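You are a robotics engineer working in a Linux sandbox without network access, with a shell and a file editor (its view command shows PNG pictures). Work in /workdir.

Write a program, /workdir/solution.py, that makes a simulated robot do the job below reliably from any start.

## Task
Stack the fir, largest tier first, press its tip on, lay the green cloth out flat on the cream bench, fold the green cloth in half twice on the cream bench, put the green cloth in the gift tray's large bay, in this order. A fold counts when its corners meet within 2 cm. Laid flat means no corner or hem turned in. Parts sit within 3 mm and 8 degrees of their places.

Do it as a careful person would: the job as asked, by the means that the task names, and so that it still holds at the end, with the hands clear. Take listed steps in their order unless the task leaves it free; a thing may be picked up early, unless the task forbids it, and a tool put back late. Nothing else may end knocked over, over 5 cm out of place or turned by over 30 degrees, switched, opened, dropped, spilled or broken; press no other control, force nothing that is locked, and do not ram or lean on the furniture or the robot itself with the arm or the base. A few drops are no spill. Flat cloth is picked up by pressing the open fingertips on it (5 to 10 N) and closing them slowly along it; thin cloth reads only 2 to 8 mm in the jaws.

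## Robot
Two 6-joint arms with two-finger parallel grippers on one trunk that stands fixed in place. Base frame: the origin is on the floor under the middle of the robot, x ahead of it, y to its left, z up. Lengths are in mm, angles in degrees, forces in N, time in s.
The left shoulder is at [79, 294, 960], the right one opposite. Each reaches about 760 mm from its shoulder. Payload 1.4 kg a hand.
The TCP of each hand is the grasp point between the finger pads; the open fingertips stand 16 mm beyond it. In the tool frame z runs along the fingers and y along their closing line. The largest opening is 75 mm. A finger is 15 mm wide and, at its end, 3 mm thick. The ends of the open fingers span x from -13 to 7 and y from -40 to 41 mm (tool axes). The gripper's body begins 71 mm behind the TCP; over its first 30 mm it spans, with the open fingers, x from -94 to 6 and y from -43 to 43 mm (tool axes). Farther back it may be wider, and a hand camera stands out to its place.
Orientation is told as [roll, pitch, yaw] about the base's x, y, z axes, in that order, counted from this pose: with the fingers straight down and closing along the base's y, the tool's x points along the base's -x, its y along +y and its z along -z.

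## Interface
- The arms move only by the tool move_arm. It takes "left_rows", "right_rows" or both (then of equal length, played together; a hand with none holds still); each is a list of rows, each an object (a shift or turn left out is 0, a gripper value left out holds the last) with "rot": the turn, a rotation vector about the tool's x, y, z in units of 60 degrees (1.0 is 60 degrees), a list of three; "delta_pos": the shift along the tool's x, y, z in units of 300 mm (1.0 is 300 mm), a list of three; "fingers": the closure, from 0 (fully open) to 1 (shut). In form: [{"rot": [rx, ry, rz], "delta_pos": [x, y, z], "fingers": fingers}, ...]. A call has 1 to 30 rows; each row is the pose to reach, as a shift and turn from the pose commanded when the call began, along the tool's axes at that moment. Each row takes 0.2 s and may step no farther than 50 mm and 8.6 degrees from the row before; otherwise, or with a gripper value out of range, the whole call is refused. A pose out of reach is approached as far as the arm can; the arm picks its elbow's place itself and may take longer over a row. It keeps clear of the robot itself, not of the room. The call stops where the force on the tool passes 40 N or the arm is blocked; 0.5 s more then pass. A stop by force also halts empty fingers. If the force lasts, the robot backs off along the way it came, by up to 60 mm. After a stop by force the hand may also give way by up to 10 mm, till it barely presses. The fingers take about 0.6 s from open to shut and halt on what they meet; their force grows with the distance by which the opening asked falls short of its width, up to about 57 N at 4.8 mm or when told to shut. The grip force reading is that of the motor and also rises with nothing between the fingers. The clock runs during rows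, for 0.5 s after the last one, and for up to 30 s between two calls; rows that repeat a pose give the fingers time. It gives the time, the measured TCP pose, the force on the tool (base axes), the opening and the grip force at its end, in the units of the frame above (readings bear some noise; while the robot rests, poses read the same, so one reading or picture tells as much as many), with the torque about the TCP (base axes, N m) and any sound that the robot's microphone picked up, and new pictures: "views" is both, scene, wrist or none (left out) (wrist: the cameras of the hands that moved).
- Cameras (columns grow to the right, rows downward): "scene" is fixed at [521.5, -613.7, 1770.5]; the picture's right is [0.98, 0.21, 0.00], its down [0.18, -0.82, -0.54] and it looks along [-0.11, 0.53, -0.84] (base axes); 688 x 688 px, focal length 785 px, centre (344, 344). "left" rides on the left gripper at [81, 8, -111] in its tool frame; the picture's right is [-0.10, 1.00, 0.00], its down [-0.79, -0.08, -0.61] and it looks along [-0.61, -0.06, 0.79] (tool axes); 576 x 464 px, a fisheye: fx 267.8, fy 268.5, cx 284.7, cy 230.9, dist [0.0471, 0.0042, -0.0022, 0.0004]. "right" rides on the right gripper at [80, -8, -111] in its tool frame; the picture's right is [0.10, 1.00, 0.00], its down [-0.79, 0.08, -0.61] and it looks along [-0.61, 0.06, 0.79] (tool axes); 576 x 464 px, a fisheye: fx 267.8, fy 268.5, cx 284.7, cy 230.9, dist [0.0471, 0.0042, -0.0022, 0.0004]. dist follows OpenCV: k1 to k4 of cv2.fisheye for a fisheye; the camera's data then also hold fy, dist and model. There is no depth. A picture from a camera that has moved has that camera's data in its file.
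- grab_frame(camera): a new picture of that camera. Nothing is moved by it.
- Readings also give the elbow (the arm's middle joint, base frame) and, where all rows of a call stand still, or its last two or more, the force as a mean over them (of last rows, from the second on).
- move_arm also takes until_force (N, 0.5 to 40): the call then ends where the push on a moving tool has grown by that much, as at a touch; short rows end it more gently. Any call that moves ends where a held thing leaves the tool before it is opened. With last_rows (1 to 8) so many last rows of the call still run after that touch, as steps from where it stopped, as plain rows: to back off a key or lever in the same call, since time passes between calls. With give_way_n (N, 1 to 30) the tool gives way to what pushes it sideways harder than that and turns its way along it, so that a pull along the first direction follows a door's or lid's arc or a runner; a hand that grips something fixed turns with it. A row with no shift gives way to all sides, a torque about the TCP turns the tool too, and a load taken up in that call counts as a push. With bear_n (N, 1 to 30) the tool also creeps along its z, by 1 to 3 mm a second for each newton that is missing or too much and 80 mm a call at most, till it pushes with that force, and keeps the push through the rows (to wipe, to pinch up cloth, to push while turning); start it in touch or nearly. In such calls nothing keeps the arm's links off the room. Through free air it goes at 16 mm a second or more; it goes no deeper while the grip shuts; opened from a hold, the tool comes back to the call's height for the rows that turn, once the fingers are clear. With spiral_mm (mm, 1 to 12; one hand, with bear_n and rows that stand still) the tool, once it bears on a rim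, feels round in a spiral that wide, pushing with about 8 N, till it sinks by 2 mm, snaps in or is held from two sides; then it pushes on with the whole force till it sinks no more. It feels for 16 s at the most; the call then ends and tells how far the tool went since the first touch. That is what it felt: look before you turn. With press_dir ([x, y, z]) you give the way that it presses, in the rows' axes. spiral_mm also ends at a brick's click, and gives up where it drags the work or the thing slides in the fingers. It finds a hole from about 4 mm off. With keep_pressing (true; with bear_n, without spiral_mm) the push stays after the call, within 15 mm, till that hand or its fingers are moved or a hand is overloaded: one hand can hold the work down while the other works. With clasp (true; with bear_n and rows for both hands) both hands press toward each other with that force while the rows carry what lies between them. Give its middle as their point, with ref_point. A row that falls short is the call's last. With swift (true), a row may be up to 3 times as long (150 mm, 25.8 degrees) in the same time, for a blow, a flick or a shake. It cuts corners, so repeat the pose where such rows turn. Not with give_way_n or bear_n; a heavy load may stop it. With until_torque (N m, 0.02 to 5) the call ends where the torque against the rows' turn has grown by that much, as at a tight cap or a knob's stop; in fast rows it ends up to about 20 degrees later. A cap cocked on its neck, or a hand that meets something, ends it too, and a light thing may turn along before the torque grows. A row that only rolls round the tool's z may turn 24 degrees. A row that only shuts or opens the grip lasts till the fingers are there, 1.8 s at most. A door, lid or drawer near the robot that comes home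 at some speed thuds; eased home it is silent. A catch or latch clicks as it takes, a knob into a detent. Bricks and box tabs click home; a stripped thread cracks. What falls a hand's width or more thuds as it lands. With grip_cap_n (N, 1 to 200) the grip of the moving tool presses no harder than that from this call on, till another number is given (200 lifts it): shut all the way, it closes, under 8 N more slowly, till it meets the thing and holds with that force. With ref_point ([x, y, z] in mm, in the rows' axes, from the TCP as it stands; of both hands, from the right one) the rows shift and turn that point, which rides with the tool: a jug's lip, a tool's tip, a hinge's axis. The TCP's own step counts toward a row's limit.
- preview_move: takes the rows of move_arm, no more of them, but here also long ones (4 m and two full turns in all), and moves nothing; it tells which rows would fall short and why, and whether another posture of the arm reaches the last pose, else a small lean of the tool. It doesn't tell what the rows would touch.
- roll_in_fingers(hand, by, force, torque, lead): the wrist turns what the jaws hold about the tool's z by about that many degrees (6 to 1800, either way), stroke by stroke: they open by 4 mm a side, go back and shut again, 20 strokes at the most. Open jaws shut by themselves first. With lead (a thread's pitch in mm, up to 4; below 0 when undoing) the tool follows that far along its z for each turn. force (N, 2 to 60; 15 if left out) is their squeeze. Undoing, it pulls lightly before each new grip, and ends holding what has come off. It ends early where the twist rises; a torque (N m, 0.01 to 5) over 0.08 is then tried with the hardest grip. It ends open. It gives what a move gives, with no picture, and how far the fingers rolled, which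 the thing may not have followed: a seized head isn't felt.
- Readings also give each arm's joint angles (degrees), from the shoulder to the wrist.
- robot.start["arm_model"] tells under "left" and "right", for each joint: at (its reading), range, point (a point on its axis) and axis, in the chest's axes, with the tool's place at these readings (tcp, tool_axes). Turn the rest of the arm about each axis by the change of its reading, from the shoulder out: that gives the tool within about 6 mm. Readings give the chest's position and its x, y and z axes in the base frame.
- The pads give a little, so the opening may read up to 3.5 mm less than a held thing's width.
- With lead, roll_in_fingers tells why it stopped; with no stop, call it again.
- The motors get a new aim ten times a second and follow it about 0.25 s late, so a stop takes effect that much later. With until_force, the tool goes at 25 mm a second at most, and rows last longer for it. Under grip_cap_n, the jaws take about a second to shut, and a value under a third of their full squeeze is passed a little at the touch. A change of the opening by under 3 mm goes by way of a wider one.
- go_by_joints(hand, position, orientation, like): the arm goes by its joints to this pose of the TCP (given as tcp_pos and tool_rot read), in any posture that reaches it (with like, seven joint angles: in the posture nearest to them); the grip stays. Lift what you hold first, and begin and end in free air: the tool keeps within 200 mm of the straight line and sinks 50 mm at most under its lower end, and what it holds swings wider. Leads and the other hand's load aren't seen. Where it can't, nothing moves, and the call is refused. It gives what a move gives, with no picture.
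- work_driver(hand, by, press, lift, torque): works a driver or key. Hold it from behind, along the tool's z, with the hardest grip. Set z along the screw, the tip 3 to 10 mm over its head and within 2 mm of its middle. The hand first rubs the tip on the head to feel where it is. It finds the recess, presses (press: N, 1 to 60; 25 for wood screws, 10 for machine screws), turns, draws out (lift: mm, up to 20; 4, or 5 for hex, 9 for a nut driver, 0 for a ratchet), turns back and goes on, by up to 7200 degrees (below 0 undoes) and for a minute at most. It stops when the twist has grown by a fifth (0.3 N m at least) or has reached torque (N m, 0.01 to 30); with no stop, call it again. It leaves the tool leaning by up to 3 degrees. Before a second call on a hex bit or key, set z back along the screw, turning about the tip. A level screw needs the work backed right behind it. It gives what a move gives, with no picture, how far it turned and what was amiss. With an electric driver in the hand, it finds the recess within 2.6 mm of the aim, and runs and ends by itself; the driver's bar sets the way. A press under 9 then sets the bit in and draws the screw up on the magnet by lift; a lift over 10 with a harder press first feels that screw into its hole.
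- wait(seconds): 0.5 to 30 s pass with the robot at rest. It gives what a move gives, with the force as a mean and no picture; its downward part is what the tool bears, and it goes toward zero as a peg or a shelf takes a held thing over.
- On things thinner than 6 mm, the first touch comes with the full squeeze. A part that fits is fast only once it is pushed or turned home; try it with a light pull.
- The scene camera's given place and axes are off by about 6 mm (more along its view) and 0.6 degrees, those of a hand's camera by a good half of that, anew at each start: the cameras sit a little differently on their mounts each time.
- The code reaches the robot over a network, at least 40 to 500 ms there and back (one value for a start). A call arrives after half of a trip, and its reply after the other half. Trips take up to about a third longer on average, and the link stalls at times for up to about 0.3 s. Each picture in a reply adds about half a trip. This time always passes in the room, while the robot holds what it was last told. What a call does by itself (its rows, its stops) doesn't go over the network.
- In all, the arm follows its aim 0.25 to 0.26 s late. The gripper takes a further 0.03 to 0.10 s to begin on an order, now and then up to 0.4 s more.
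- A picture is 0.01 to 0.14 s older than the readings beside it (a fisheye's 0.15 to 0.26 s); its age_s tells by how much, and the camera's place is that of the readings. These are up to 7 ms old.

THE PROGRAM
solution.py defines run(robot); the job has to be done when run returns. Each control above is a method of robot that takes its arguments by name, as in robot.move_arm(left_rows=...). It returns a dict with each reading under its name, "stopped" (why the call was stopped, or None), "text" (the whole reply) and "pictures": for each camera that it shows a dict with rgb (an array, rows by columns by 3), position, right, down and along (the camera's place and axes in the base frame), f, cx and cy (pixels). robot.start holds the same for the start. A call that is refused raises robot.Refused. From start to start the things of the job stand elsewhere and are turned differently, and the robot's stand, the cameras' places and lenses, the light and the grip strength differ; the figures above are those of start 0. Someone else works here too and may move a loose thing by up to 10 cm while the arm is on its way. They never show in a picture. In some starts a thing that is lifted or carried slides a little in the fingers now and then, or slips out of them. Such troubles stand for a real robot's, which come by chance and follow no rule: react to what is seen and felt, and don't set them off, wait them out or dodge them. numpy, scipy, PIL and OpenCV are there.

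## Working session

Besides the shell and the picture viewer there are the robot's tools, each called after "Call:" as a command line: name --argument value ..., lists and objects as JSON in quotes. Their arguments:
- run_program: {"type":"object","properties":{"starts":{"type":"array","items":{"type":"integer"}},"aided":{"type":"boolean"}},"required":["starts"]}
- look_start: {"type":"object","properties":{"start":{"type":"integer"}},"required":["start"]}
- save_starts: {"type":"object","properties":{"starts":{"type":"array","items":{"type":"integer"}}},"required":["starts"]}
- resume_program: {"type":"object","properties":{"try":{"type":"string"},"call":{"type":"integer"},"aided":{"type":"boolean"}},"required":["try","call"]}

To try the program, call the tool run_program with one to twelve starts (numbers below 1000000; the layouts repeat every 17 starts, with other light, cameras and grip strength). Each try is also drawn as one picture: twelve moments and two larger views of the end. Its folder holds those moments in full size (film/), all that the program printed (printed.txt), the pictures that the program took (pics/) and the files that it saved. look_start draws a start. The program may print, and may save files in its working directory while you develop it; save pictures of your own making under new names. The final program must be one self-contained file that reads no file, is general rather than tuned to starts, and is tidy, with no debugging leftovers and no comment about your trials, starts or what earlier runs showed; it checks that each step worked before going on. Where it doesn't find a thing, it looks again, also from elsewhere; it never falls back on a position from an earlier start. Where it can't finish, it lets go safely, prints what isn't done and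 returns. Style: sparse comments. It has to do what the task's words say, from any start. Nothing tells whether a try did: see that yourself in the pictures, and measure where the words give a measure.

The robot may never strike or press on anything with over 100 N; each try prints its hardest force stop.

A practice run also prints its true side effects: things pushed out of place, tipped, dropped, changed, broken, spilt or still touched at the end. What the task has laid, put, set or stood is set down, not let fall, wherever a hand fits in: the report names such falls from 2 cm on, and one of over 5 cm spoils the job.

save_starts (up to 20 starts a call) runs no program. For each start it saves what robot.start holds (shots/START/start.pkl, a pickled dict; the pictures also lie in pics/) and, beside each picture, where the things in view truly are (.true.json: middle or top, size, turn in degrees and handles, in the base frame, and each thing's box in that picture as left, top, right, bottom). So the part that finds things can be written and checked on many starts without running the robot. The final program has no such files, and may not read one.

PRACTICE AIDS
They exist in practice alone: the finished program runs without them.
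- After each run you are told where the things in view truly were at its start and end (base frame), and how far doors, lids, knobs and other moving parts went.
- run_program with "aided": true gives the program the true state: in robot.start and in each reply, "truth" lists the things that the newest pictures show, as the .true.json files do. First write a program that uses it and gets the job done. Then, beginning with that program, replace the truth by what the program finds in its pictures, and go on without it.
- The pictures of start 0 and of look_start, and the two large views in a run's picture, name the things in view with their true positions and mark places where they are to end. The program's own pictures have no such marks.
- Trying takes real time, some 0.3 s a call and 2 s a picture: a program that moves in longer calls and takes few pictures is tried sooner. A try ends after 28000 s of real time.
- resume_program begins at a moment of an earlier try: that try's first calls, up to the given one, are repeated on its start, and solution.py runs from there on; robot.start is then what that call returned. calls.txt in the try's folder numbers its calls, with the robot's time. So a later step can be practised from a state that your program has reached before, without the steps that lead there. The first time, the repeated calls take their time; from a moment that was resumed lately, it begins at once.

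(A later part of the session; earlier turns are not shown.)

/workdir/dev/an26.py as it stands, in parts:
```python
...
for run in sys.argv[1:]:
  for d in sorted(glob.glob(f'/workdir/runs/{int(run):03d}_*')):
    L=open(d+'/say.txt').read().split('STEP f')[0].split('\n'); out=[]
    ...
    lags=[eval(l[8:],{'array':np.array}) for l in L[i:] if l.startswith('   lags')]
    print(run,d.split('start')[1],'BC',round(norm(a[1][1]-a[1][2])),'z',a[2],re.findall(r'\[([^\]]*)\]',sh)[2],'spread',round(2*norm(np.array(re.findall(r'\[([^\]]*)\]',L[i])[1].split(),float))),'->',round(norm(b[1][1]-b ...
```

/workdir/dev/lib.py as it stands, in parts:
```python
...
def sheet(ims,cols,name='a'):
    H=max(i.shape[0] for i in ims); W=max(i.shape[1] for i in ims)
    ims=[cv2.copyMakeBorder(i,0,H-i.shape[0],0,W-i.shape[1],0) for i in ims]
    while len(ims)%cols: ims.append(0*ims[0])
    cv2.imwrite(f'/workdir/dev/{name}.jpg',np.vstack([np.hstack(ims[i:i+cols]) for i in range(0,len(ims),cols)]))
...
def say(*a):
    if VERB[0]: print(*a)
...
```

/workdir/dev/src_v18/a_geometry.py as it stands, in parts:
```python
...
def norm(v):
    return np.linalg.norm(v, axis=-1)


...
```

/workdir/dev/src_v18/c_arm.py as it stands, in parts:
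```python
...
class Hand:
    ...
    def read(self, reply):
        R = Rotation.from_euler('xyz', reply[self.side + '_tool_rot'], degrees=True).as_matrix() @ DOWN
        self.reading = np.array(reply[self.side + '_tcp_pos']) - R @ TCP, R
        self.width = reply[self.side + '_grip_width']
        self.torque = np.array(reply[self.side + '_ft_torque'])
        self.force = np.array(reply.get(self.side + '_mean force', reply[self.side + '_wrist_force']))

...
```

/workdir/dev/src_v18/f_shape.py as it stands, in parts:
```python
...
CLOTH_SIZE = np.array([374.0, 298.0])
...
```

```bash
cd /workdir; cat src/f_shape.py; sed -n 1,45p src/a_geometry.py; cat dev/build.sh
```

```text
# ------------------------------------------------------- the cloth's shape

CLOTH_SIZE = np.array([374.0, 298.0])
HELD_WIDTH = 0.6


def find_outline(views, bench, z):
    """The largest green patch on the bench as counter-clockwise points 2 mm apart, or None.

    Each place is judged by the first view that shows it.
    """
    low = -BENCH_SIZE / 2 - 10
    cells = at(place(bench, grid(low, -low, 1.0)), z)
    green = np.zeros(cells.shape[:2], np.float32)
    for view in views[::-1]:
        green = np.where(view.sample(view.blind, cells), green, view.sample(view.green, cells))
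    green = cv2.GaussianBlur(green, (0, 0), 1.0)
    if (green > 0.07).sum() < 8000:
        return None
    mask = np.uint8(green > 0.4 * np.median(green[green > 0.07]))
    mask = cv2.morphologyEx(cv2.morphologyEx(mask, cv2.MORPH_OPEN, np.ones((3, 3))), cv2.MORPH_CLOSE, np.ones((9, 9)))
    contour = max(cv2.findContours(mask, cv2.RETR_EXTERNAL, cv2.CHAIN_APPROX_NONE)[0], key=cv2.contourArea)
    points = gaussian_filter1d(contour[:, 0, ::-1] + low, 1.5, axis=0, mode='wrap')
    length = np.cumsum(norm(points - np.roll(points, 1, 0)))
    points = np.column_stack([np.interp(np.arange(length[0], length[-1], 2), length, c) for c in points.T])
    return place(bench, points) if area(points) > 8000 else None


def area(polygon):
    return cv2.contourArea(np.float32(polygon))


def centroid(polygon):
    moments = cv2.moments(np.float32(polygon))
    return np.array([moments['m10'], moments['m01']]) / moments['m00']


def depth_in(polygon, point):
    return cv2.pointPolygonTest(np.float32(polygon), tuple(map(float, point)), True)


def outward_normals(outline):
    return -perp(unit(np.roll(outline, -4, 0) - np.roll(outline, 4, 0)))


def fit_sheet(outline, shown, size, expected=None):
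    """Corners of the sheet of this size whose hems run along most of the outline; the first side is size[0] long."""
    normals, middle = outward_normals(outline) * shown[:, None], centroid(outline)
    angles, offsets = np.arange(0, 360, 2), np.arange(-120, 121, 2.0)
    facing = heading(angles) @ normals.T > np.cos(np.radians(17))
    reach = heading(angles) @ (outline - middle).T
    shift = heading(angles[:90]) @ (np.zeros(2) if expected is None else expected[:2] - middle)
    bands = []
    for width in size:
        votes = np.array([np.exp(-((r[f, None] - width / 2 - offsets) / 9) ** 2).sum(0) for r, f in zip(reach, facing)])
        votes = np.sqrt(votes[:90] + 10) + np.sqrt(votes[90:, ::-1] + 10)
        votes -= np.minimum(np.abs(offsets - shift[:, None]) * (0.01 if expected is None else 0.08), 3.5)
        bands.append((votes.max(1), offsets[votes.argmax(1)]))
    skew = wrap(angles[:90, None] - angles[:90] - 90, 180)
    merit = bands[0][0][:, None] + bands[1][0] - (skew / 5) ** 2
    if expected is not None:
        merit -= 3 * (np.abs(wrap(angles[:90, None] - expected[2], 180)) > 45)
    i, j = np.unravel_index(merit.argmax(), merit.shape)
    sign = np.sign(perp(heading(angles[i])) @ heading(angles[j]))
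    axes = np.array([heading(angles[i]), sign * heading(angles[j])])
    corners = middle + np.linalg.solve(axes, (box(size) + [bands[0][1][i], sign * bands[1][1][j]]).T).T
    return np.array([hem_crossing(outline, normals, *np.roll(corners, 1 - k, 0)[:3]) for k in range(4)])


def hem_crossing(outline, normals, before, corner, after):
    """Where the two hems would meet, judged from their stretches nearest to the corner."""
    rows, values = [], []
    for end, side in ((before, 1), (after, -1)):
        u = unit(end - corner)
        n = side * perp(u)
        s, d = (outline - corner) @ u, (outline - corner) @ n
        usable = (normals @ n > 0.94) & (np.abs(d) < 20) & (s > 0) & (s < norm(end - corner))
        A, line = np.column_stack([np.ones(len(s)), s / 100]), np.zeros(2)
        for spread in (15, 8, 5, 4):
            weights = usable * np.exp(-s / 60) / (1 + ((d - A @ line) / spread) ** 4)
            line = np.linalg.solve(A.T @ (A * weights[:, None]) + np.diag([0.01, 0.3]), A.T @ (weights * d))
        rows.append(n - u * line[1] / 100)
        values.append(line[0])
    return corner + np.linalg.solve(rows, values)


class Sheet:
    """The cloth as it lies: its outline, and the corners that it would have if it lay flat."""

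    def __init__(self, outline, shown, size, expected=None):
        self.outline, self.shown, self.size = outline, shown, size
        self.corners = fit_sheet(outline, shown, size, expected)
        c = self.corners
        self.frame = np.array([*c.mean(0), bearing(c[1] + c[2] - c[0] - c[3])])
        self.measured = norm(c - np.roll(c, -1, 0)).reshape(2, 2).mean(0)

    def flap(self):
        """Depth and outward normal of the largest corner that the outline lacks, taken to be turned in."""
        inner = np.array([p for p in self.outline if depth_in(self.corners, p) > -12] + [self.frame[:2]])
        normals = heading(self.frame[2] + np.arange(0, 360, 3))
        depths = (self.corners @ normals.T).max(0) - (inner @ normals.T).max(0)
        return depths.max(), normals[depths.argmax()]

    def facing(self, yaw):
        """The frame and the size, turned by quarter turns to point nearest to a yaw, and the corners in that order."""
        turns = int(round(wrap(yaw - self.frame[2]) / 90))
        frame = np.array([*self.frame[:2], yaw + wrap(self.frame[2] - yaw, 90)])
        return frame, np.roll(self.size, turns), np.roll(self.corners, -turns, 0)

    def spots(self, margin, step):
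        """Points on the cloth, at least so far from its outline."""
        points = grid(self.outline.min(0), self.outline.max(0), step).reshape(-1, 2)
        return points[[depth_in(self.outline[::3], point) > margin for point in points]]

    def shows_in(self, view):
        """Whether a hand's view has the outline where it was, rather than somewhere near."""
        points, normals = self.outline[self.shown][::6], outward_normals(self.outline)[self.shown][::6]
        shifts = grid([-120, -120], [121, 121], 8).reshape(-1, 2)
        green = cv2.morphologyEx(np.uint8(view.green > 0.05), cv2.MORPH_CLOSE, np.ones((15, 15)))
        kind = np.float32(np.where(view.blind | view.gripper, 0, np.where(green, 1, -1)))
        inside, outside = (view.sample(kind, at(points + k * normals + shifts[:, None], BENCH_Z + 2)) for k in (-10, 10))
        fits = (inside - outside > 1.5).sum(1)
        say('   shows', fits.max(), round(fits[norm(shifts) < 20].max() / max(fits.max(), 1), 2))  #dev
        return fits[norm(shifts) < 20].max() >= 0.9 * fits.max() - 3


"""Stack the fir, then flatten and fold the cloth and pack it into the gift tray.

Lengths are in mm and angles in degrees. A hand's pose is the point between
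its fingertips and its rotation matrix.
"""
import copy
import itertools

import cv2
import numpy as np
from scipy.ndimage import gaussian_filter1d, map_coordinates, maximum_filter1d
from scipy.optimize import least_squares, linear_sum_assignment
from scipy.spatial.distance import cdist
from scipy.spatial.transform import Rotation

BENCH_Z = 740.0
BENCH_SIZE = np.array([580.0, 900.0])
TRAY_SIZE = np.array([336.0, 236.0])
TRAY_RIM_Z = BENCH_Z + 30
TRAY_FLOOR_Z = BENCH_Z + 5
BAY_CENTRE = np.array([50.0, 0.0])
BAY_SIZE = 224.0
SMALL_BAY = np.array([-115.0, 0.0]), np.array([94.0, BAY_SIZE])

UP = np.array([0.0, 0.0, 1.0])
DOWN = np.diag([-1.0, 1.0, -1.0])


class Failed(Exception):
    """A step that could not be done."""


# ---------------------------------------------------------------- geometry

def norm(v):
    return np.linalg.norm(v, axis=-1)


def unit(v):
    v = np.asarray(v, float)
    return v / np.maximum(norm(v), 1e-9)[..., None]


def dot(a, b):
    return (a * b).sum(-1)
#!/bin/bash
cd /workdir
if [ "$1" = final ]; then cat src/[a-z]_*.py | grep -v '#dev$' > solution.py
else cat src/[a-z]_*.py "$@" dev/devtail.py > solution.py; fi
python3 -m py_compile solution.py && wc -l solution.py; date
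```

```bash
cd /workdir; for d in runs/0[3-6]*; do [ -f $d/say.txt ] && awk -v d=${d#runs/} '/^STEP/{s=$2} /left the tool/{print s}' $d/say.txt | uniq; done | sort | uniq -c; ls -d runs/0[3-6]* | wc -l; dev/build.sh final; python3 -m pyflakes solution.py 2>&1 | head; mkdir -p dev/src_v19; cp src/*.py dev/src_v19/; cp solution.py dev/final_v19.py
```

```text
     14 b
      3 f
188
2224 solution.py
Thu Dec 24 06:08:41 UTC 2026
python3.13: No module named pyflakes
```

Call:
run_program --starts '[159,160,161,162,163,164,165,166,167,168,169,170]'

```text
start 159: the program ran to its end; ended at 575 s after 262 calls; force stops 0; side effects: none; picture: runs/061_start159/film.png
truly, at the start (base frame, mm): largest fir tier middle [322.0, -98.0, 748.0], turned 154.0 degrees; large fir tier middle [421.0, -122.0, 748.0], turned -50.0 degrees; middle fir tier middle [262.0, -177.0, 748.0], turned -172.0 degrees; small fir tier middle [394.0, -227.0, 748.0], turned 60.0 degrees; smallest fir tier middle [479.0, -220.0, 748.0], turned 55.0 degrees; fir tip middle [537.0, -111.0, 755.0], turned -38.0 degrees; green cloth middle [386.0, 126.0, 742.0], its own corners [[197.0, 222.0, 741.0], [466.0, 116.0, 742.0], [591.0, 53.0, 741.0], [427.0, 164.0, 741.0]], 65% lying open; cream bench top [457.0, -95.0, 740.0], turned -90.0 degrees; gift tray's large bay top [432.0, -390.0, 745.0], turned -90.0 degrees; fir tree foot middle [267.0, -340.0, 809.0], turned -90.0 degrees; gift tray middle [382.0, -390.0, 755.0], turned -90.0 degrees
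truly, at the end (base frame, mm): largest fir tier middle [266.0, -342.0, 787.0], turned 104.0 degrees; large fir tier middle [266.0, -342.0, 804.0], turned -109.0 degrees; middle fir tier middle [266.0, -342.0, 821.0], turned 144.0 degrees; small fir tier middle [266.0, -342.0, 838.0], turned 36.0 degrees; smallest fir tier middle [266.0, -341.0, 855.0], turned -7.0 degrees; fir tip middle [266.0, -342.0, 879.0], turned -121.0 degrees; green cloth middle [442.0, -380.0, 748.0], its own corners [[376.0, -285.0, 746.0], [374.0, -288.0, 746.0], [378.0, -288.0, 747.0], [373.0, -294.0, 749.0]], 26% lying open; cream bench top [457.0, -95.0, 740.0], turned -90.0 degrees; gift tray's large bay top [432.0, -390.0, 745.0], turned -90.0 degrees; fir tree foot middle [266.0, -342.0, 809.0], turned -90.0 degrees; gift tray middle [382.0, -390.0, 755.0], turned -90.0 degrees

start 160: the program ran to its end; ended at 648 s after 313 calls; force stops 0; side effects: none; picture: runs/061_start160/film.png
truly, at the start (base frame, mm): largest fir tier middle [641.0, -30.0, 748.0], turned -56.0 degrees; large fir tier middle [544.0, 17.0, 748.0], turned 99.0 degrees; middle fir tier middle [354.0, -75.0, 748.0], turned 154.0 degrees; small fir tier middle [446.0, 55.0, 748.0], turned 50.0 degrees; smallest fir tier middle [513.0, -57.0, 748.0], turned 66.0 degrees; fir tip middle [325.0, 54.0, 755.0], turned -18.0 degrees; green cloth middle [519.0, 316.0, 742.0], its own corners [[353.0, 448.0, 741.0], [595.0, 290.0, 742.0], [705.0, 203.0, 741.0], [567.0, 345.0, 741.0]], 65% lying open; cream bench top [557.0, 55.0, 740.0], turned -90.0 degrees; gift tray's large bay top [532.0, -240.0, 745.0], turned -90.0 degrees; fir tree foot middle [367.0, -190.0, 809.0], turned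 -90.0 degrees; gift tray middle [482.0, -240.0, 755.0], turned -90.0 degrees
truly, at the end (base frame, mm): largest fir tier middle [369.0, -187.0, 787.0], turned -48.0 degrees; large fir tier middle [369.0, -187.0, 804.0], turned 67.0 degrees; middle fir tier middle [369.0, -187.0, 821.0], turned 127.0 degrees; small fir tier middle [369.0, -187.0, 838.0], turned -151.0 degrees; smallest fir tier middle [369.0, -188.0, 855.0], turned 30.0 degrees; fir tip middle [369.0, -188.0, 879.0], turned -63.0 degrees; green cloth middle [535.0, -227.0, 748.0], its own corners [[463.0, -139.0, 746.0], [460.0, -139.0, 746.0], [464.0, -139.0, 748.0], [461.0, -145.0, 749.0]], 27% lying open; cream bench top [557.0, 55.0, 740.0], turned -90.0 degrees; gift tray's large bay top [532.0, -240.0, 745.0], turned -90.0 degrees; fir tree foot middle [369.0, -188.0, 809.0], turned -90.0 degrees; gift tray middle [482.0, -240.0, 755.0], turned -90.0 degrees

start 161: the program ran to its end; ended at 583 s after 254 calls; force stops 0; side effects: none; picture: runs/061_start161/film.png
truly, at the start (base frame, mm): largest fir tier middle [301.0, -116.0, 748.0], turned -109.0 degrees; large fir tier middle [508.0, -49.0, 748.0], turned 95.0 degrees; middle fir tier middle [414.0, -72.0, 748.0], turned 128.0 degrees; small fir tier middle [339.0, 7.0, 748.0], turned 163.0 degrees; smallest fir tier middle [234.0, -13.0, 748.0], turned -100.0 degrees; fir tip middle [421.0, -3.0, 755.0], turned -134.0 degrees; green cloth middle [438.0, 216.0, 742.0], its own corners [[271.0, 347.0, 741.0], [514.0, 191.0, 742.0], [626.0, 105.0, 741.0], [486.0, 245.0, 741.0]], 65% lying open; cream bench top [457.0, 5.0, 740.0], turned -90.0 degrees; gift tray's large bay top [432.0, -290.0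, 745.0], turned -90.0 degrees; fir tree foot middle [267.0, -240.0, 809.0], turned -90.0 degrees; gift tray middle [382.0, -290.0, 755.0], turned -90.0 degrees
truly, at the end (base frame, mm): largest fir tier middle [268.0, -242.0, 787.0], turned -131.0 degrees; large fir tier middle [268.0, -242.0, 804.0], turned -117.0 degrees; middle fir tier middle [268.0, -242.0, 821.0], turned 112.0 degrees; small fir tier middle [268.0, -241.0, 838.0], turned 112.0 degrees; smallest fir tier middle [268.0, -242.0, 855.0], turned -52.0 degrees; fir tip middle [268.0, -242.0, 880.0], turned -152.0 degrees; green cloth middle [444.0, -288.0, 748.0], its own corners [[378.0, -193.0, 746.0], [376.0, -195.0, 746.0], [381.0, -196.0, 748.0], [375.0, -203.0, 749.0]], 27% lying open; cream bench top [457.0, 5.0, 740.0], turned -90.0 degrees; gift tray's large bay top [432.0, -290.0, 745.0], turned -90.0 degrees; fir tree foot middle [268.0, -242.0, 809.0], turned -90.0 degrees; gift tray middle [382.0, -290.0, 755.0], turned -90.0 degrees

start 162: the program ran to its end; ended at 679 s after 278 calls; force stops 0; side effects: none; picture: runs/061_start162/film.png
truly, at the start (base frame, mm): largest fir tier middle [274.0, -114.0, 748.0], turned -19.0 degrees; large fir tier middle [567.0, -85.0, 748.0], turned 95.0 degrees; middle fir tier middle [229.0, 69.0, 748.0], turned -93.0 degrees; small fir tier middle [452.0, -54.0, 748.0], turned 97.0 degrees; smallest fir tier middle [372.0, -100.0, 748.0], turned 77.0 degrees; fir tip middle [452.0, 3.0, 755.0], turned 105.0 degrees; green cloth middle [462.0, 218.0, 742.0], its own corners [[297.0, 351.0, 741.0], [538.0, 192.0, 742.0], [648.0, 104.0, 741.0], [511.0, 246.0, 741.0]], 65% lying open; cream bench top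 [507.0, 5.0, 740.0], turned -90.0 degrees; gift tray's large bay top [482.0, -290.0, 745.0], turned -90.0 degrees; fir tree foot middle [317.0, -240.0, 809.0], turned -90.0 degrees; gift tray middle [432.0, -290.0, 755.0], turned -90.0 degrees
truly, at the end (base frame, mm): largest fir tier middle [316.0, -241.0, 787.0], turned -31.0 degrees; large fir tier middle [317.0, -240.0, 804.0], turned 36.0 degrees; middle fir tier middle [316.0, -241.0, 821.0], turned -24.0 degrees; small fir tier middle [316.0, -240.0, 838.0], turned -152.0 degrees; smallest fir tier middle [316.0, -240.0, 855.0], turned 58.0 degrees; fir tip middle [316.0, -241.0, 879.0], turned 32.0 degrees; green cloth middle [488.0, -285.0, 748.0], its own corners [[424.0, -190.0, 746.0], [421.0, -192.0, 746.0], [424.0, -194.0, 748.0], [418.0, -199.0, 749.0]], 27% lying open; cream bench top [507.0, 5.0, 740.0], turned -90.0 degrees; gift tray's large bay top [482.0, -290.0, 745.0], turned -90.0 degrees; fir tree foot middle [316.0, -241.0, 809.0], turned -90.0 degrees; gift tray middle [432.0, -290.0, 755.0], turned -90.0 degrees

start 163: the program ran to its end; ended at 759 s after 326 calls; force stops 0; side effects: none; picture: runs/061_start163/film.png
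truly, at the start (base frame, mm): largest fir tier middle [305.0, -36.0, 748.0], turned -11.0 degrees; large fir tier middle [604.0, 63.0, 748.0], turned 107.0 degrees; middle fir tier middle [206.0, 28.0, 748.0], turned -92.0 degrees; small fir tier middle [394.0, 55.0, 748.0], turned -117.0 degrees; smallest fir tier middle [381.0, -61.0, 748.0], turned 118.0 degrees; fir tip middle [279.0, 42.0, 755.0], turned 130.0 degrees; green cloth middle [427.0, 270.0, 742.0], its own corners [[229.0, 348.0, 741.0], [507.0, 268.0, 742.0], [638.0, 217.0, 741.0], [465.0, 310.0, 741.0]], 65% lying open; cream bench top [457.0, 55.0, 740.0], turned -90.0 degrees; gift tray's large bay top [432.0, -240.0, 745.0], turned -90.0 degrees; fir tree foot middle [267.0, -190.0, 809.0], turned -90.0 degrees; gift tray middle [382.0, -240.0, 755.0], turned -90.0 degrees
truly, at the end (base frame, mm): largest fir tier middle [266.0, -195.0, 787.0], turned -58.0 degrees; large fir tier middle [267.0, -195.0, 804.0], turned 20.0 degrees; middle fir tier middle [267.0, -195.0, 821.0], turned -17.0 degrees; small fir tier middle [267.0, -195.0, 838.0], turned 178.0 degrees; smallest fir tier middle [267.0, -195.0, 855.0], turned 93.0 degrees; fir tip middle [267.0, -195.0, 879.0], turned -121.0 degrees; green cloth middle [439.0, -231.0, 748.0], its own corners [[368.0, -138.0, 746.0], [368.0, -141.0, 746.0], [376.0, -140.0, 748.0], [372.0, -144.0, 749.0]], 27% lying open; cream bench top [457.0, 55.0, 740.0], turned -90.0 degrees; gift tray's large bay top [432.0, -240.0, 745.0], turned -90.0 degrees; fir tree foot middle [267.0, -195.0, 809.0], turned -90.0 degrees; gift tray middle [382.0, -240.0, 755.0], turned -90.0 degrees

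start 164: the program ran to its end; ended at 574 s after 269 calls; force stops 0; side effects: none; picture: runs/061_start164/film.png
truly, at the start (base frame, mm): largest fir tier middle [266.0, -36.0, 748.0], turned 132.0 degrees; large fir tier middle [360.0, -103.0, 748.0], turned -87.0 degrees; middle fir tier middle [615.0, -72.0, 748.0], turned 130.0 degrees; small fir tier middle [507.0, -109.0, 748.0], turned -55.0 degrees; smallest fir tier middle [513.0, -31.0, 748.0], turned 56.0 degrees; fir tip middle [370.0, -17.0, 755.0], turned 168.0 degrees; green cloth middle [514.0, 241.0, 742.0], its own corners [[328.0, 344.0, 741.0], [593.0, 229.0, 742.0], [717.0, 161.0, 741.0], [556.0, 278.0, 741.0]], 65% lying open; cream bench top [507.0, 5.0, 740.0], turned -90.0 degrees; gift tray's large bay top [482.0, -290.0, 745.0], turned -90.0 degrees; fir tree foot middle [317.0, -240.0, 809.0], turned -90.0 degrees; gift tray middle [432.0, -290.0, 755.0], turned -90.0 degrees
truly, at the end (base frame, mm): largest fir tier middle [317.0, -240.0, 787.0], turned 93.0 degrees; large fir tier middle [317.0, -240.0, 804.0], turned -97.0 degrees; middle fir tier middle [317.0, -240.0, 821.0], turned 19.0 degrees; small fir tier middle [317.0, -240.0, 838.0], turned -104.0 degrees; smallest fir tier middle [317.0, -240.0, 855.0], turned -21.0 degrees; fir tip middle [316.0, -240.0, 880.0], turned 109.0 degrees; green cloth middle [489.0, -281.0, 748.0], its own corners [[423.0, -186.0, 746.0], [422.0, -188.0, 746.0], [425.0, -190.0, 747.0], [418.0, -197.0, 748.0]], 26% lying open; cream bench top [507.0, 5.0, 740.0], turned -90.0 degrees; gift tray's large bay top [482.0, -290.0, 745.0], turned -90.0 degrees; fir tree foot middle [316.0, -240.0, 809.0],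 turned -90.0 degrees; gift tray middle [432.0, -290.0, 755.0], turned -90.0 degrees

start 165: the program ran to its end; ended at 678 s after 271 calls; force stops 0; side effects: none; picture: runs/061_start165/film.png
truly, at the start (base frame, mm): largest fir tier middle [412.0, -43.0, 748.0], turned 80.0 degrees; large fir tier middle [508.0, -81.0, 748.0], turned 107.0 degrees; middle fir tier middle [310.0, -87.0, 748.0], turned -36.0 degrees; small fir tier middle [646.0, -115.0, 748.0], turned -69.0 degrees; smallest fir tier middle [495.0, 1.0, 748.0], turned 158.0 degrees; fir tip middle [341.0, -5.0, 755.0], turned 101.0 degrees; green cloth middle [459.0, 219.0, 742.0], its own corners [[281.0, 335.0, 741.0], [537.0, 201.0, 742.0], [656.0, 125.0, 741.0], [504.0, 253.0, 741.0]], 65% lying open; cream bench top [507.0, 5.0, 740.0], turned -90.0 degrees; gift tray's large bay top [482.0, -290.0, 745.0], turned -90.0 degrees; fir tree foot middle [317.0, -240.0, 809.0], turned -90.0 degrees; gift tray middle [432.0, -290.0, 755.0], turned -90.0 degrees
truly, at the end (base frame, mm): largest fir tier middle [317.0, -242.0, 787.0], turned -5.0 degrees; large fir tier middle [317.0, -242.0, 804.0], turned 45.0 degrees; middle fir tier middle [317.0, -242.0, 821.0], turned -40.0 degrees; small fir tier middle [317.0, -242.0, 838.0], turned -133.0 degrees; smallest fir tier middle [317.0, -242.0, 855.0], turned 85.0 degrees; fir tip middle [317.0, -242.0, 880.0], turned 40.0 degrees; green cloth middle [493.0, -285.0, 748.0], its own corners [[426.0, -188.0, 746.0], [427.0, -192.0, 747.0], [425.0, -194.0, 748.0], [422.0, -202.0, 749.0]], 28% lying open; cream bench top [507.0, 5.0, 740.0], turned -90.0 degrees; gift tray's large bay top [482.0, -290.0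, 745.0], turned -90.0 degrees; fir tree foot middle [317.0, -242.0, 809.0], turned -90.0 degrees; gift tray middle [432.0, -290.0, 755.0], turned -90.0 degrees

start 166: the program ran to its end; ended at 713 s after 290 calls; force stops 0; side effects: none; picture: runs/061_start166/film.png
truly, at the start (base frame, mm): largest fir tier middle [333.0, -121.0, 748.0], turned -88.0 degrees; large fir tier middle [541.0, -78.0, 748.0], turned 85.0 degrees; middle fir tier middle [263.0, -8.0, 748.0], turned -1.0 degrees; small fir tier middle [352.0, -41.0, 748.0], turned 48.0 degrees; smallest fir tier middle [480.0, 8.0, 748.0], turned 116.0 degrees; fir tip middle [393.0, -120.0, 755.0], turned 9.0 degrees; green cloth middle [378.0, 235.0, 742.0], its own corners [[210.0, 365.0, 741.0], [454.0, 210.0, 742.0], [566.0, 125.0, 741.0], [426.0, 264.0, 741.0]], 65% lying open; cream bench top [457.0, 5.0, 740.0], turned -90.0 degrees; gift tray's large bay top [432.0, -290.0, 745.0], turned -90.0 degrees; fir tree foot middle [267.0, -240.0, 809.0], turned -90.0 degrees; gift tray middle [382.0, -290.0, 755.0], turned -90.0 degrees
truly, at the end (base frame, mm): largest fir tier middle [268.0, -240.0, 787.0], turned -166.0 degrees; large fir tier middle [268.0, -240.0, 804.0], turned 19.0 degrees; middle fir tier middle [268.0, -240.0, 821.0], turned -32.0 degrees; small fir tier middle [267.0, -240.0, 838.0], turned 12.0 degrees; smallest fir tier middle [267.0, -240.0, 855.0], turned 48.0 degrees; fir tip middle [267.0, -240.0, 880.0], turned -13.0 degrees; green cloth middle [442.0, -290.0, 748.0], its own corners [[380.0, -191.0, 746.0], [378.0, -194.0, 746.0], [383.0, -196.0, 747.0], [377.0, -201.0, 748.0]], 27% lying open; cream bench top [457.0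, 5.0, 740.0], turned -90.0 degrees; gift tray's large bay top [432.0, -290.0, 745.0], turned -90.0 degrees; fir tree foot middle [267.0, -240.0, 809.0], turned -90.0 degrees; gift tray middle [382.0, -290.0, 755.0], turned -90.0 degrees

start 167: the program ran to its end; ended at 632 s after 276 calls; force stops 0; side effects: none; picture: runs/061_start167/film.png
truly, at the start (base frame, mm): largest fir tier middle [437.0, -62.0, 748.0], turned 166.0 degrees; large fir tier middle [665.0, -67.0, 748.0], turned 126.0 degrees; middle fir tier middle [244.0, -120.0, 748.0], turned 87.0 degrees; small fir tier middle [312.0, -40.0, 748.0], turned 161.0 degrees; smallest fir tier middle [513.0, -63.0, 748.0], turned 153.0 degrees; fir tip middle [573.0, -62.0, 755.0], turned -71.0 degrees; green cloth middle [457.0, 208.0, 742.0], its own corners [[320.0, 371.0, 741.0], [526.0, 168.0, 742.0], [617.0, 61.0, 741.0], [509.0, 228.0, 741.0]], 64% lying open; cream bench top [507.0, 5.0, 740.0], turned -90.0 degrees; gift tray's large bay top [482.0, -290.0, 745.0], turned -90.0 degrees; fir tree foot middle [317.0, -240.0, 809.0], turned -90.0 degrees; gift tray middle [432.0, -290.0, 755.0], turned -90.0 degrees
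truly, at the end (base frame, mm): largest fir tier middle [318.0, -241.0, 787.0], turned 117.0 degrees; large fir tier middle [318.0, -241.0, 804.0], turned 77.0 degrees; middle fir tier middle [318.0, -241.0, 821.0], turned 77.0 degrees; small fir tier middle [318.0, -241.0, 838.0], turned 129.0 degrees; smallest fir tier middle [317.0, -241.0, 855.0], turned 77.0 degrees; fir tip middle [317.0, -241.0, 880.0], turned -164.0 degrees; green cloth middle [490.0, -288.0, 748.0], its own corners [[424.0, -194.0, 746.0], [422.0, -196.0, 746.0], [425.0, -196.0, 747.0], [421.0, -202.0, 749.0]], 27% lying open; cream bench top [507.0, 5.0, 740.0], turned -90.0 degrees; gift tray's large bay top [482.0, -290.0, 745.0], turned -90.0 degrees; fir tree foot middle [317.0, -241.0, 809.0], turned -90.0 degrees; gift tray middle [432.0, -290.0, 755.0], turned -90.0 degrees

start 168: the program ran to its end; ended at 812 s after 358 calls; force stops 0; side effects: none; picture: runs/061_start168/film.png
truly, at the start (base frame, mm): largest fir tier middle [401.0, -59.0, 748.0], turned -110.0 degrees; large fir tier middle [649.0, 43.0, 748.0], turned -144.0 degrees; middle fir tier middle [311.0, -34.0, 748.0], turned 90.0 degrees; small fir tier middle [550.0, 18.0, 748.0], turned -8.0 degrees; smallest fir tier middle [448.0, 33.0, 748.0], turned 122.0 degrees; fir tip middle [616.0, -72.0, 755.0], turned -136.0 degrees; green cloth middle [543.0, 252.0, 742.0], its own corners [[352.0, 344.0, 741.0], [623.0, 245.0, 742.0], [750.0, 185.0, 741.0], [583.0, 292.0, 741.0]], 65% lying open; cream bench top [557.0, 55.0, 740.0], turned -90.0 degrees; gift tray's large bay top [532.0, -240.0, 745.0], turned -90.0 degrees; fir tree foot middle [367.0, -190.0, 809.0], turned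 -90.0 degrees; gift tray middle [482.0, -240.0, 755.0], turned -90.0 degrees
truly, at the end (base frame, mm): largest fir tier middle [367.0, -190.0, 787.0], turned -106.0 degrees; large fir tier middle [367.0, -190.0, 804.0], turned -76.0 degrees; middle fir tier middle [366.0, -190.0, 821.0], turned 74.0 degrees; small fir tier middle [367.0, -191.0, 838.0], turned -4.0 degrees; smallest fir tier middle [367.0, -190.0, 855.0], turned 61.0 degrees; fir tip middle [367.0, -191.0, 880.0], turned 170.0 degrees; green cloth middle [543.0, -226.0, 749.0], its own corners [[480.0, -130.0, 746.0], [477.0, -129.0, 753.0], [478.0, -129.0, 756.0], [516.0, -146.0, 761.0]], 28% lying open; cream bench top [557.0, 55.0, 740.0], turned -90.0 degrees; gift tray's large bay top [532.0, -240.0, 745.0], turned -90.0 degrees; fir tree foot middle [367.0, -191.0, 809.0], turned -89.0 degrees; gift tray middle [482.0, -240.0, 755.0], turned -90.0 degrees

start 169: the program ran to its end; ended at 643 s after 251 calls; force stops 0; side effects: none; picture: runs/061_start169/film.png
truly, at the start (base frame, mm): largest fir tier middle [330.0, -145.0, 748.0], turned 59.0 degrees; large fir tier middle [505.0, -100.0, 748.0], turned -123.0 degrees; middle fir tier middle [244.0, -79.0, 748.0], turned -62.0 degrees; small fir tier middle [335.0, -59.0, 748.0], turned 7.0 degrees; smallest fir tier middle [427.0, -69.0, 748.0], turned -146.0 degrees; fir tip middle [202.0, -183.0, 755.0], turned -64.0 degrees; green cloth middle [446.0, 168.0, 742.0], its own corners [[269.0, 287.0, 741.0], [523.0, 149.0, 742.0], [640.0, 70.0, 741.0], [491.0, 201.0, 741.0]], 64% lying open; cream bench top [457.0, -45.0, 740.0], turned -90.0 degrees; gift tray's large bay top [432.0, -340.0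, 745.0], turned -90.0 degrees; fir tree foot middle [267.0, -290.0, 809.0], turned -90.0 degrees; gift tray middle [382.0, -340.0, 755.0], turned -90.0 degrees
truly, at the end (base frame, mm): largest fir tier middle [267.0, -292.0, 787.0], turned 22.0 degrees; large fir tier middle [267.0, -292.0, 804.0], turned 164.0 degrees; middle fir tier middle [267.0, -291.0, 821.0], turned -85.0 degrees; small fir tier middle [266.0, -291.0, 838.0], turned -42.0 degrees; smallest fir tier middle [266.0, -291.0, 855.0], turned 155.0 degrees; fir tip middle [267.0, -291.0, 879.0], turned -106.0 degrees; green cloth middle [444.0, -335.0, 748.0], its own corners [[377.0, -238.0, 746.0], [375.0, -242.0, 746.0], [382.0, -242.0, 748.0], [376.0, -249.0, 749.0]], 27% lying open; cream bench top [457.0, -45.0, 740.0], turned -90.0 degrees; gift tray's large bay top [432.0, -340.0, 745.0], turned -90.0 degrees; fir tree foot middle [267.0, -291.0, 809.0], turned -90.0 degrees; gift tray middle [382.0, -340.0, 755.0], turned -90.0 degrees

start 170: the program ran to its end; ended at 742 s after 287 calls; force stops 0; side effects: none; picture: runs/061_start170/film.png
truly, at the start (base frame, mm): largest fir tier middle [271.0, 13.0, 748.0], turned 148.0 degrees; large fir tier middle [526.0, -23.0, 748.0], turned -95.0 degrees; middle fir tier middle [359.0, 57.0, 748.0], turned -61.0 degrees; small fir tier middle [607.0, -57.0, 748.0], turned -74.0 degrees; smallest fir tier middle [395.0, -84.0, 748.0], turned -167.0 degrees; fir tip middle [454.0, -74.0, 755.0], turned 111.0 degrees; green cloth middle [484.0, 314.0, 742.0], its own corners [[339.0, 469.0, 741.0], [555.0, 278.0, 742.0], [652.0, 175.0, 741.0], [537.0, 334.0, 741.0]], 65% lying open; cream bench top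 [507.0, 55.0, 740.0], turned -90.0 degrees; gift tray's large bay top [482.0, -240.0, 745.0], turned -90.0 degrees; fir tree foot middle [317.0, -190.0, 809.0], turned -90.0 degrees; gift tray middle [432.0, -240.0, 755.0], turned -90.0 degrees
truly, at the end (base frame, mm): largest fir tier middle [321.0, -190.0, 787.0], turned 116.0 degrees; large fir tier middle [321.0, -190.0, 804.0], turned -154.0 degrees; middle fir tier middle [321.0, -190.0, 821.0], turned -119.0 degrees; small fir tier middle [321.0, -190.0, 838.0], turned -127.0 degrees; smallest fir tier middle [321.0, -190.0, 855.0], turned 161.0 degrees; fir tip middle [321.0, -190.0, 879.0], turned 84.0 degrees; green cloth middle [489.0, -243.0, 748.0], its own corners [[424.0, -145.0, 746.0], [421.0, -152.0, 747.0], [427.0, -150.0, 748.0], [422.0, -159.0, 749.0]], 27% lying open; cream bench top [507.0, 55.0, 740.0], turned -90.0 degrees; gift tray's large bay top [482.0, -240.0, 745.0], turned -90.0 degrees; gift tray middle [432.0, -240.0, 755.0], turned -90.0 degrees; fir tree foot middle [321.0, -190.0, 809.0], turned -91.0 degrees
```

```bash
cd /workdir; cat runs/061_start*/printed.txt; d=runs/061_start168; ls $d/pics | grep png | tail -32 | tr '\n' ' '; sed -n '225,360p' $d/calls.txt | cut -c1-60 | awk 'NR%1==0' | paste - - - - | cut -c1-200 | head -8; grep -n "left the tool\|stopped" $d/calls.txt | cut -c1-200; for d in runs/0[3-6]*; do [ -f $d/say.txt ] && awk -v d=${d#runs/} '/^STEP/{s=$2} /left the tool/{if (s!="b") print d, substr($0,1,230)}' $d/say.txt; done
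```

```text
256_scene.png 257_left.png 265_scene.png 266_left.png 267_right.png 277_scene.png 278_right.png 279_left.png 294_scene.png 295_right.png 296_left.png 307_scene.png 308_right.png 309_left.png 323_scene.png 324_left.png 325_right.png 342_scene.png 343_left.png 352_scene.png 353_left.png 359_scene.png 360_left.png 367_left.png 368_left.png 369_left.png 379_left.png 380_left.png 388_left.png 391_right.png 399_right.png 400_right.png 225 460.6 s move_arm	226 462.0 s move_arm	227 463.5 s move_arm	228 466.0 s move_arm
229 466.1 s grab_frame	230 470.4 s move_arm	231 476.6 s move_arm	232 478.4 s move_arm
233 480.5 s move_arm	234 481.7 s move_arm	235 484.2 s move_arm	236 485.7 s move_arm
237 487.4 s move_arm	238 489.9 s move_arm	239 495.2 s move_arm	240 495.3 s grab_frame
241 503.1 s move_arm	242 506.4 s move_arm	243 508.3 s move_arm	244 510.2 s move_arm
245 511.4 s move_arm	246 513.9 s move_arm	247 516.1 s move_arm	248 517.6 s move_arm
249 520.3 s move_arm	250 522.5 s move_arm	251 524.8 s move_arm	252 526.7 s move_arm
253 528.4 s move_arm	254 531.1 s move_arm	255 536.1 s move_arm	256 536.2 s grab_frame
034_start45   . 205 l t 417.9 n 9 [384.3 276.6 740.5] e [0. 0. 0.] F [-0.5 0.6 9. ] w 12.6 stopped in row 6 (left hand): the held thing left the tool; the commanded pose is now the measured one 
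034_start45   . 205 r t 417.9 n 9 [406.6 -55.4 742.8] e [0. 0. 0.] F [-0.2 0.7 9.5] w 2.0 stopped in row 6 (left hand): the held thing left the tool; the commanded pose is now the measured one 
041_start69   . 187 l t 372.1 n 9 [403. 284.8 742.4] e [0. 0. 0.] F [0. 0.7 9.1] w 5.7 stopped in row 7 (right hand): the held thing left the tool; the commanded pose is now the measured one 
041_start69   . 187 r t 372.1 n 9 [397.8 -46.8 741.7] e [0. 0. 0.] F [-0. 0.8 9.1] w 6.4 stopped in row 7 (right hand): the held thing left the tool; the commanded pose is now the measured one 
055_start120   . 206 l t 401.5 n 9 [398.6 285. 741.7] e [0. 0. 0.] F [0.8 -0.4 1.6] w 7.0 stopped in row 7 (right hand): the held thing left the tool; the commanded pose is now the measured one 
055_start120   . 206 r t 401.5 n 9 [395. -49. 741.9] e [0. 0. 0.] F [-1.6 -2.1 1.8] w 6.6 stopped in row 7 (right hand): the held thing left the tool; the commanded pose is now the measured one 
```

View /workdir/runs/061_start168/film.png

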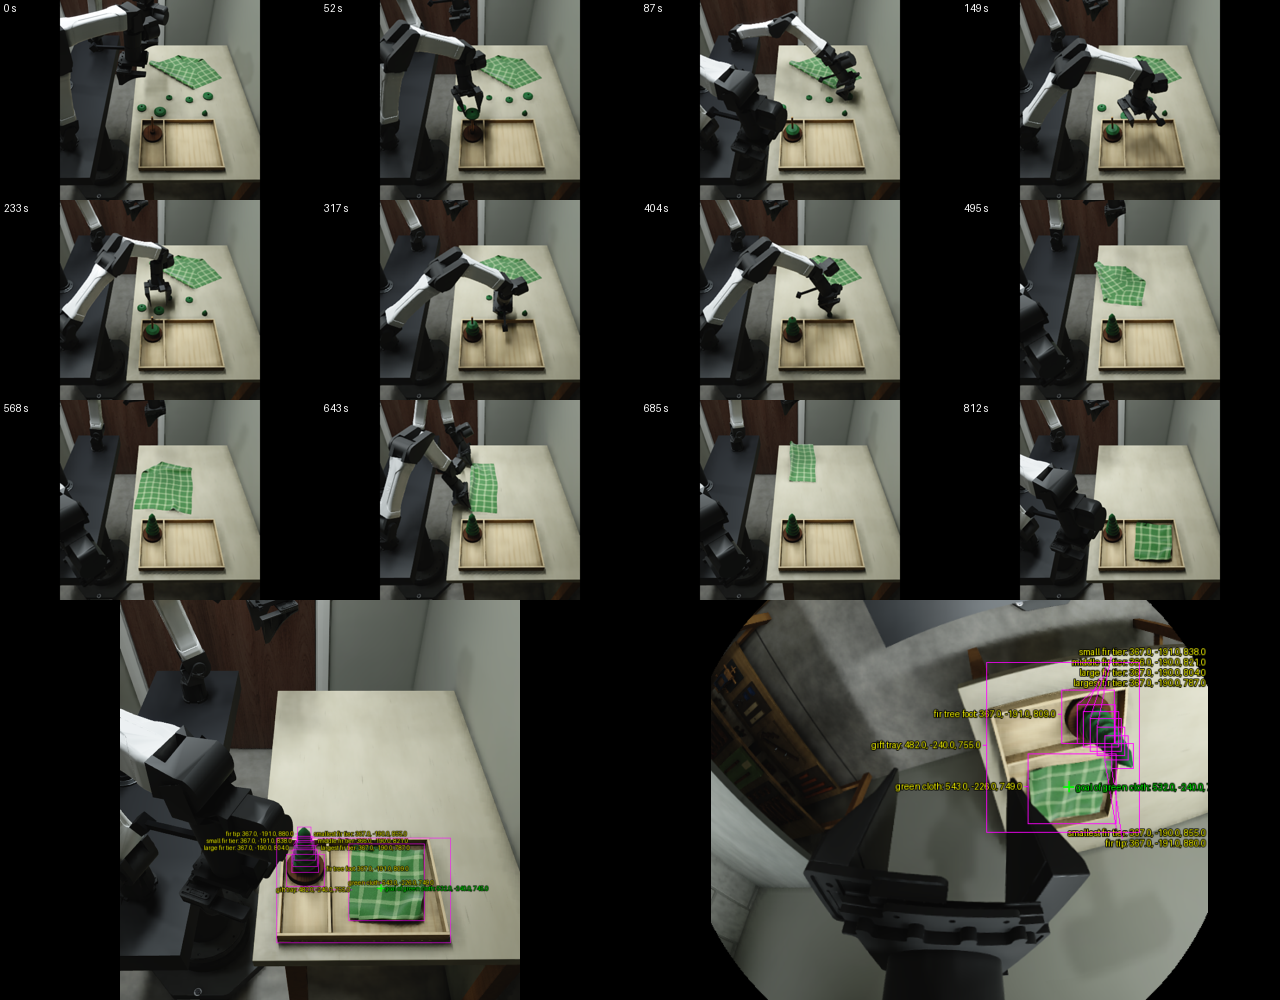

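```bash
cd /workdir/dev; cat > pics.py <<'E'
# pics.py RUN:START SIZE COLS name[@x,y,half] ... : top-down views of the pictures of an unaided run (green patch centred)
from lib import *
import json
r,s=sys.argv[1].split(':'); d=f'/workdir/runs/{int(r):03d}_start{s}/pics/'; W=int(sys.argv[2]); ims=[]
for a in sys.argv[4:]:
    f=glob.glob(d+a+'_*.png')[0]; im=cv2.imread(f); g=im.astype(float); m=np.uint8((g[...,1]-g[...,2])/(g.sum(2)/3+10)>.15)
    m=cv2.morphologyEx(m,cv2.MORPH_CLOSE,np.ones((9,9))); c=max(cv2.findContours(m,cv2.RETR_EXTERNAL,cv2.CHAIN_APPROX_NONE)[0],key=cv2.contourArea)
    x,y,w,h=cv2.boundingRect(c); n=int(max(w,h)*1.15+10)
    im=cv2.resize(cv2.getRectSubPix(im,(n,n),(x+w/2,y+h/2)),(W,W),interpolation=cv2.INTER_CUBIC); cv2.putText(im,f.split('/')[-1],(3,12),0,.45,(0,0,255),1); ims.append(im)
sheet(ims,int(sys.argv[3]))
E
python3 pics.py 61:168 340 4 307 323 324 342 352 359 360 367 368 379 380 400
```

```text
(no output)
```

View /workdir/dev/a.jpg

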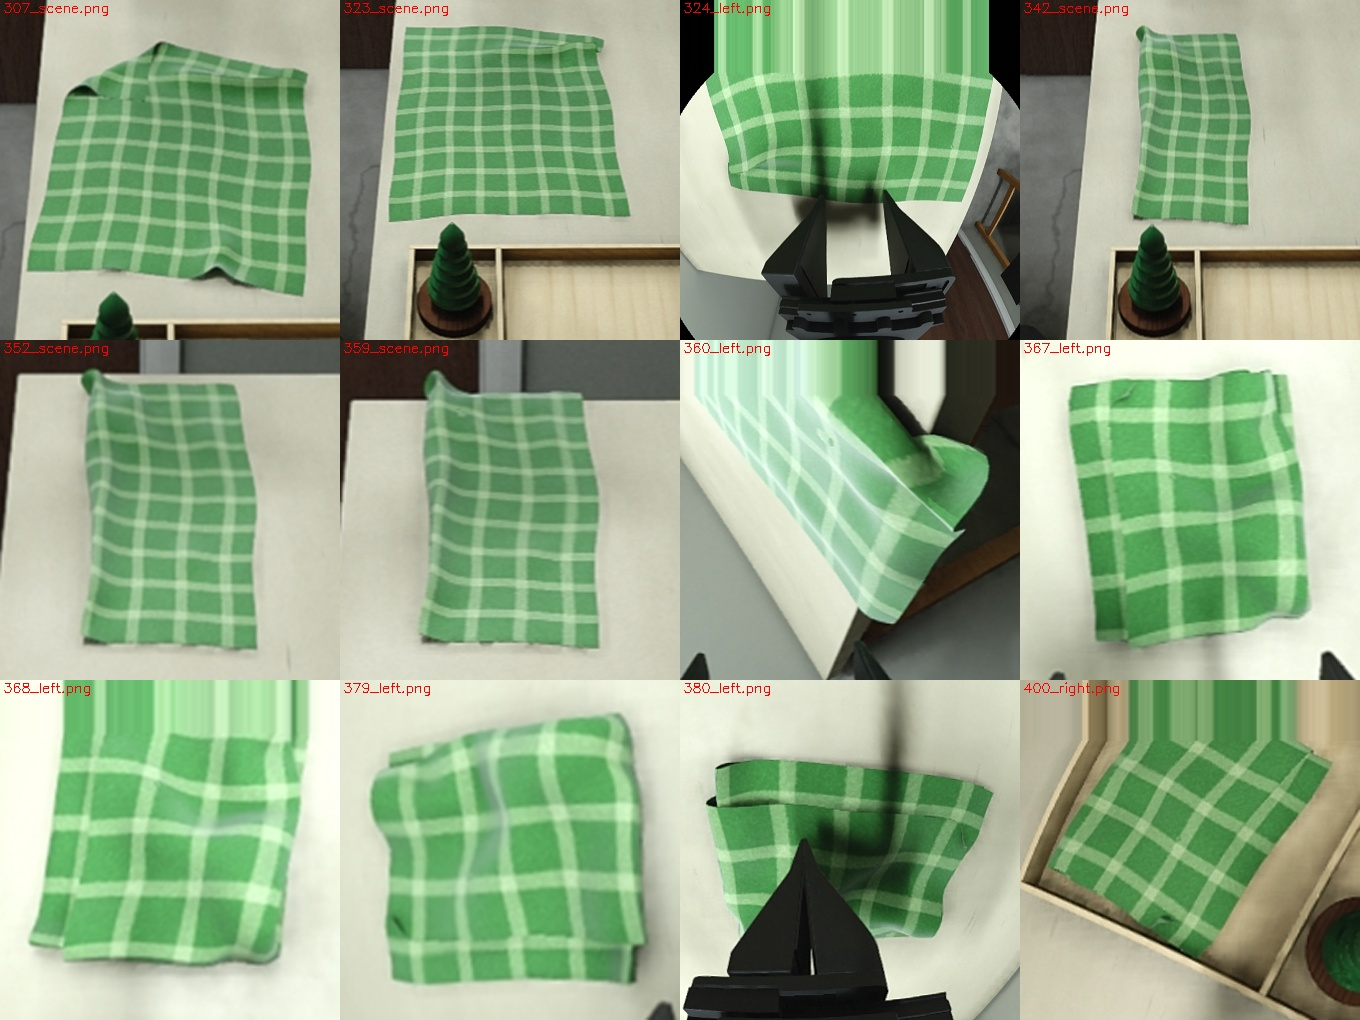

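```bash
cd /workdir/dev; grep -n "^def " lib.py; sed -n '/^def load(/,/^def /p' lib.py | head -12; cat > an27.py <<'E'
from lib import *
import re
rows=[]
for run in sys.argv[1:]:
  for d in sorted(glob.glob(f'/workdir/runs/{int(run):03d}_*')):
    T=open(d+'/say.txt').read()
    if 'STEP f' not in T: continue
    L=T.split('STEP f')[0].split('\n')
    t=[l for l in L if l.startswith('TRUE')][-1]; P=np.array(eval(t[5:t.index(']]')+2])); sh=[l for l in L if l.startswith('SHEET')][-1]
    m=np.array(re.findall(r'\[([^\]]*)\]',sh)[2].split(),float)-np.tile(CLOTH_SIZE,2)
    e=[l for l in T.split('\n') if l.startswith('TRUE')][-1]; Q=np.array(eval(e[5:e.index(']]')+2]))
    rows.append((float(sh.split()[-1]),run,d.split('start')[1],np.round(norm(P-np.roll(P,-1,0))-np.tile(CLOTH_SIZE[::-1],2)),m,t.split()[-2],float(t.split()[-1])-740,round(cdist(Q,Q).max())))
rows.sort(key=lambda r:r[4].min())
for r in rows[:22]: print(*r)
print(len(rows),np.percentile([r[0] for r in rows],[0,5,10,25,50,90]))
print([r[:3]+r[5:] for r in rows[22:] if r[3].min()<-12 or r[0]<.965])
E
python3 an27.py 41 46 53 54 55 58 59 60; ls ../runs/061_start168/pics | head -5
```

```text
4:def load(s):
8:def rundir(n): n=str(n).split(':'); return glob.glob(f'/workdir/runs/{int(n[0]):03d}_*'+(f'start{n[1]}' if n[1:] else ''))[0]
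9:def loadlog(n): return pickle.load(open(rundir(n)+'/log.pkl','rb'))
10:def show(view,pts=(),scale=2,crop=None,gamma=1):
17:def sheet(ims,cols,name='a'):
22:def trueview(s,pic=None):
29:def say(*a):
31:def stash(*a,**k): pass
32:def step(*a): say(*a)
33:def trace(*a): pass
34:def loadstash(n): return pickle.load(open(rundir(n)+'/stash.pkl','rb'))
35:def stview(log,st,cam=None):
def load(s):
    d=pickle.load(open(f'/workdir/shots/{s}/start.pkl','rb'))
    t={o['name']:o for o in json.load(open(f'/workdir/shots/{s}/pics/000_scene.true.json'))['things']}
    return d,t
def rundir(n): n=str(n).split(':'); return glob.glob(f'/workdir/runs/{int(n[0]):03d}_*'+(f'start{n[1]}' if n[1:] else ''))[0]
0.957 59 136 [  0. -25.   0.   3.] [-23.   0.   2.   2.] 0.97 19.0 11
0.955 60 156 [  1. -19.  -1.   3.] [-21.  -2.  -1.   2.] 0.97 16.0 11
0.946 59 144 [  1. -24.  -3.   1.] [-19.  -2.  -1.   3.] 0.97 21.0 12
0.965 54 114 [  0. -15.   1.   3.] [-15.   0.   0.   2.] 1.0 16.0 13
0.97 46 87 [ -1. -15.  -1.   4.] [-13.  -1.   2.   1.] 0.99 17.0 10
1.034 58 93 [  1. -13.   0.   3.] [-12.   1.  -7.   2.] 1.0 13.0 6
1.029 46 83 [ 1.  4. -9. -7.] [-11.   1.   3.  -4.] 1.0 9.0 20
0.966 53 98 [  1. -13.   1.   5.] [-11.  -1.   0.   3.] 0.99 15.0 14
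0.984 54 113 [  3.   7.   3. -10.] [-10.   3.   4.   4.] 1.0 14.0 14
0.98 55 117 [ 1.  5. -1. -8.] [-8.  2.  4.  1.] 1.0 7.0 32
0.971 55 126 [-2. -8.  2.  1.] [-8.  1. -1.  0.] 1.0 13.0 16
0.988 59 135 [ 1. -5. -5.  2.] [-8.  1.  0.  2.] 1.0 14.0 7
1.035 60 147 [ -2. -12.  -0.   4.] [-8.  1.  2.  0.] 1.0 11.0 10
0.966 60 151 [ -2. -11.   1.   3.] [-8.  0. -1. -1.] 0.98 15.0 9
0.971 54 105 [-1. -8.  0.  4.] [-7. -1.  1.  0.] 1.0 4.0 10
0.975 58 133 [-1. -9.  1.  3.] [-7.  1.  1.  0.] 0.98 3.0 8
0.986 59 143 [-1. -5.  2.  3.] [-7. -1.  2.  1.] 1.0 3.0 10
0.971 60 148 [  0. -12.  -1.   4.] [-7. -3.  3.  2.] 1.0 16.0 12
0.979 60 153 [ 0. -6. -1.  1.] [-7.  0. -1.  2.] 1.0 13.0 12
0.975 41 68 [ 1. -4.  0.  3.] [-6.  0. -1.  1.] 1.0 8.0 15
0.977 41 74 [ 0. -6.  1.  3.] [-6.  1.  1.  1.] 0.99 13.0 35
1.045 46 79 [-1. -8.  0.  4.] [-6.  1. -1.  2.] 0.99 11.0 8
90 [0.9 1.  1.  1.  1.  1. ]
[]
000_left.json
000_left.png
000_right.json
000_right.png
000_scene.json
```

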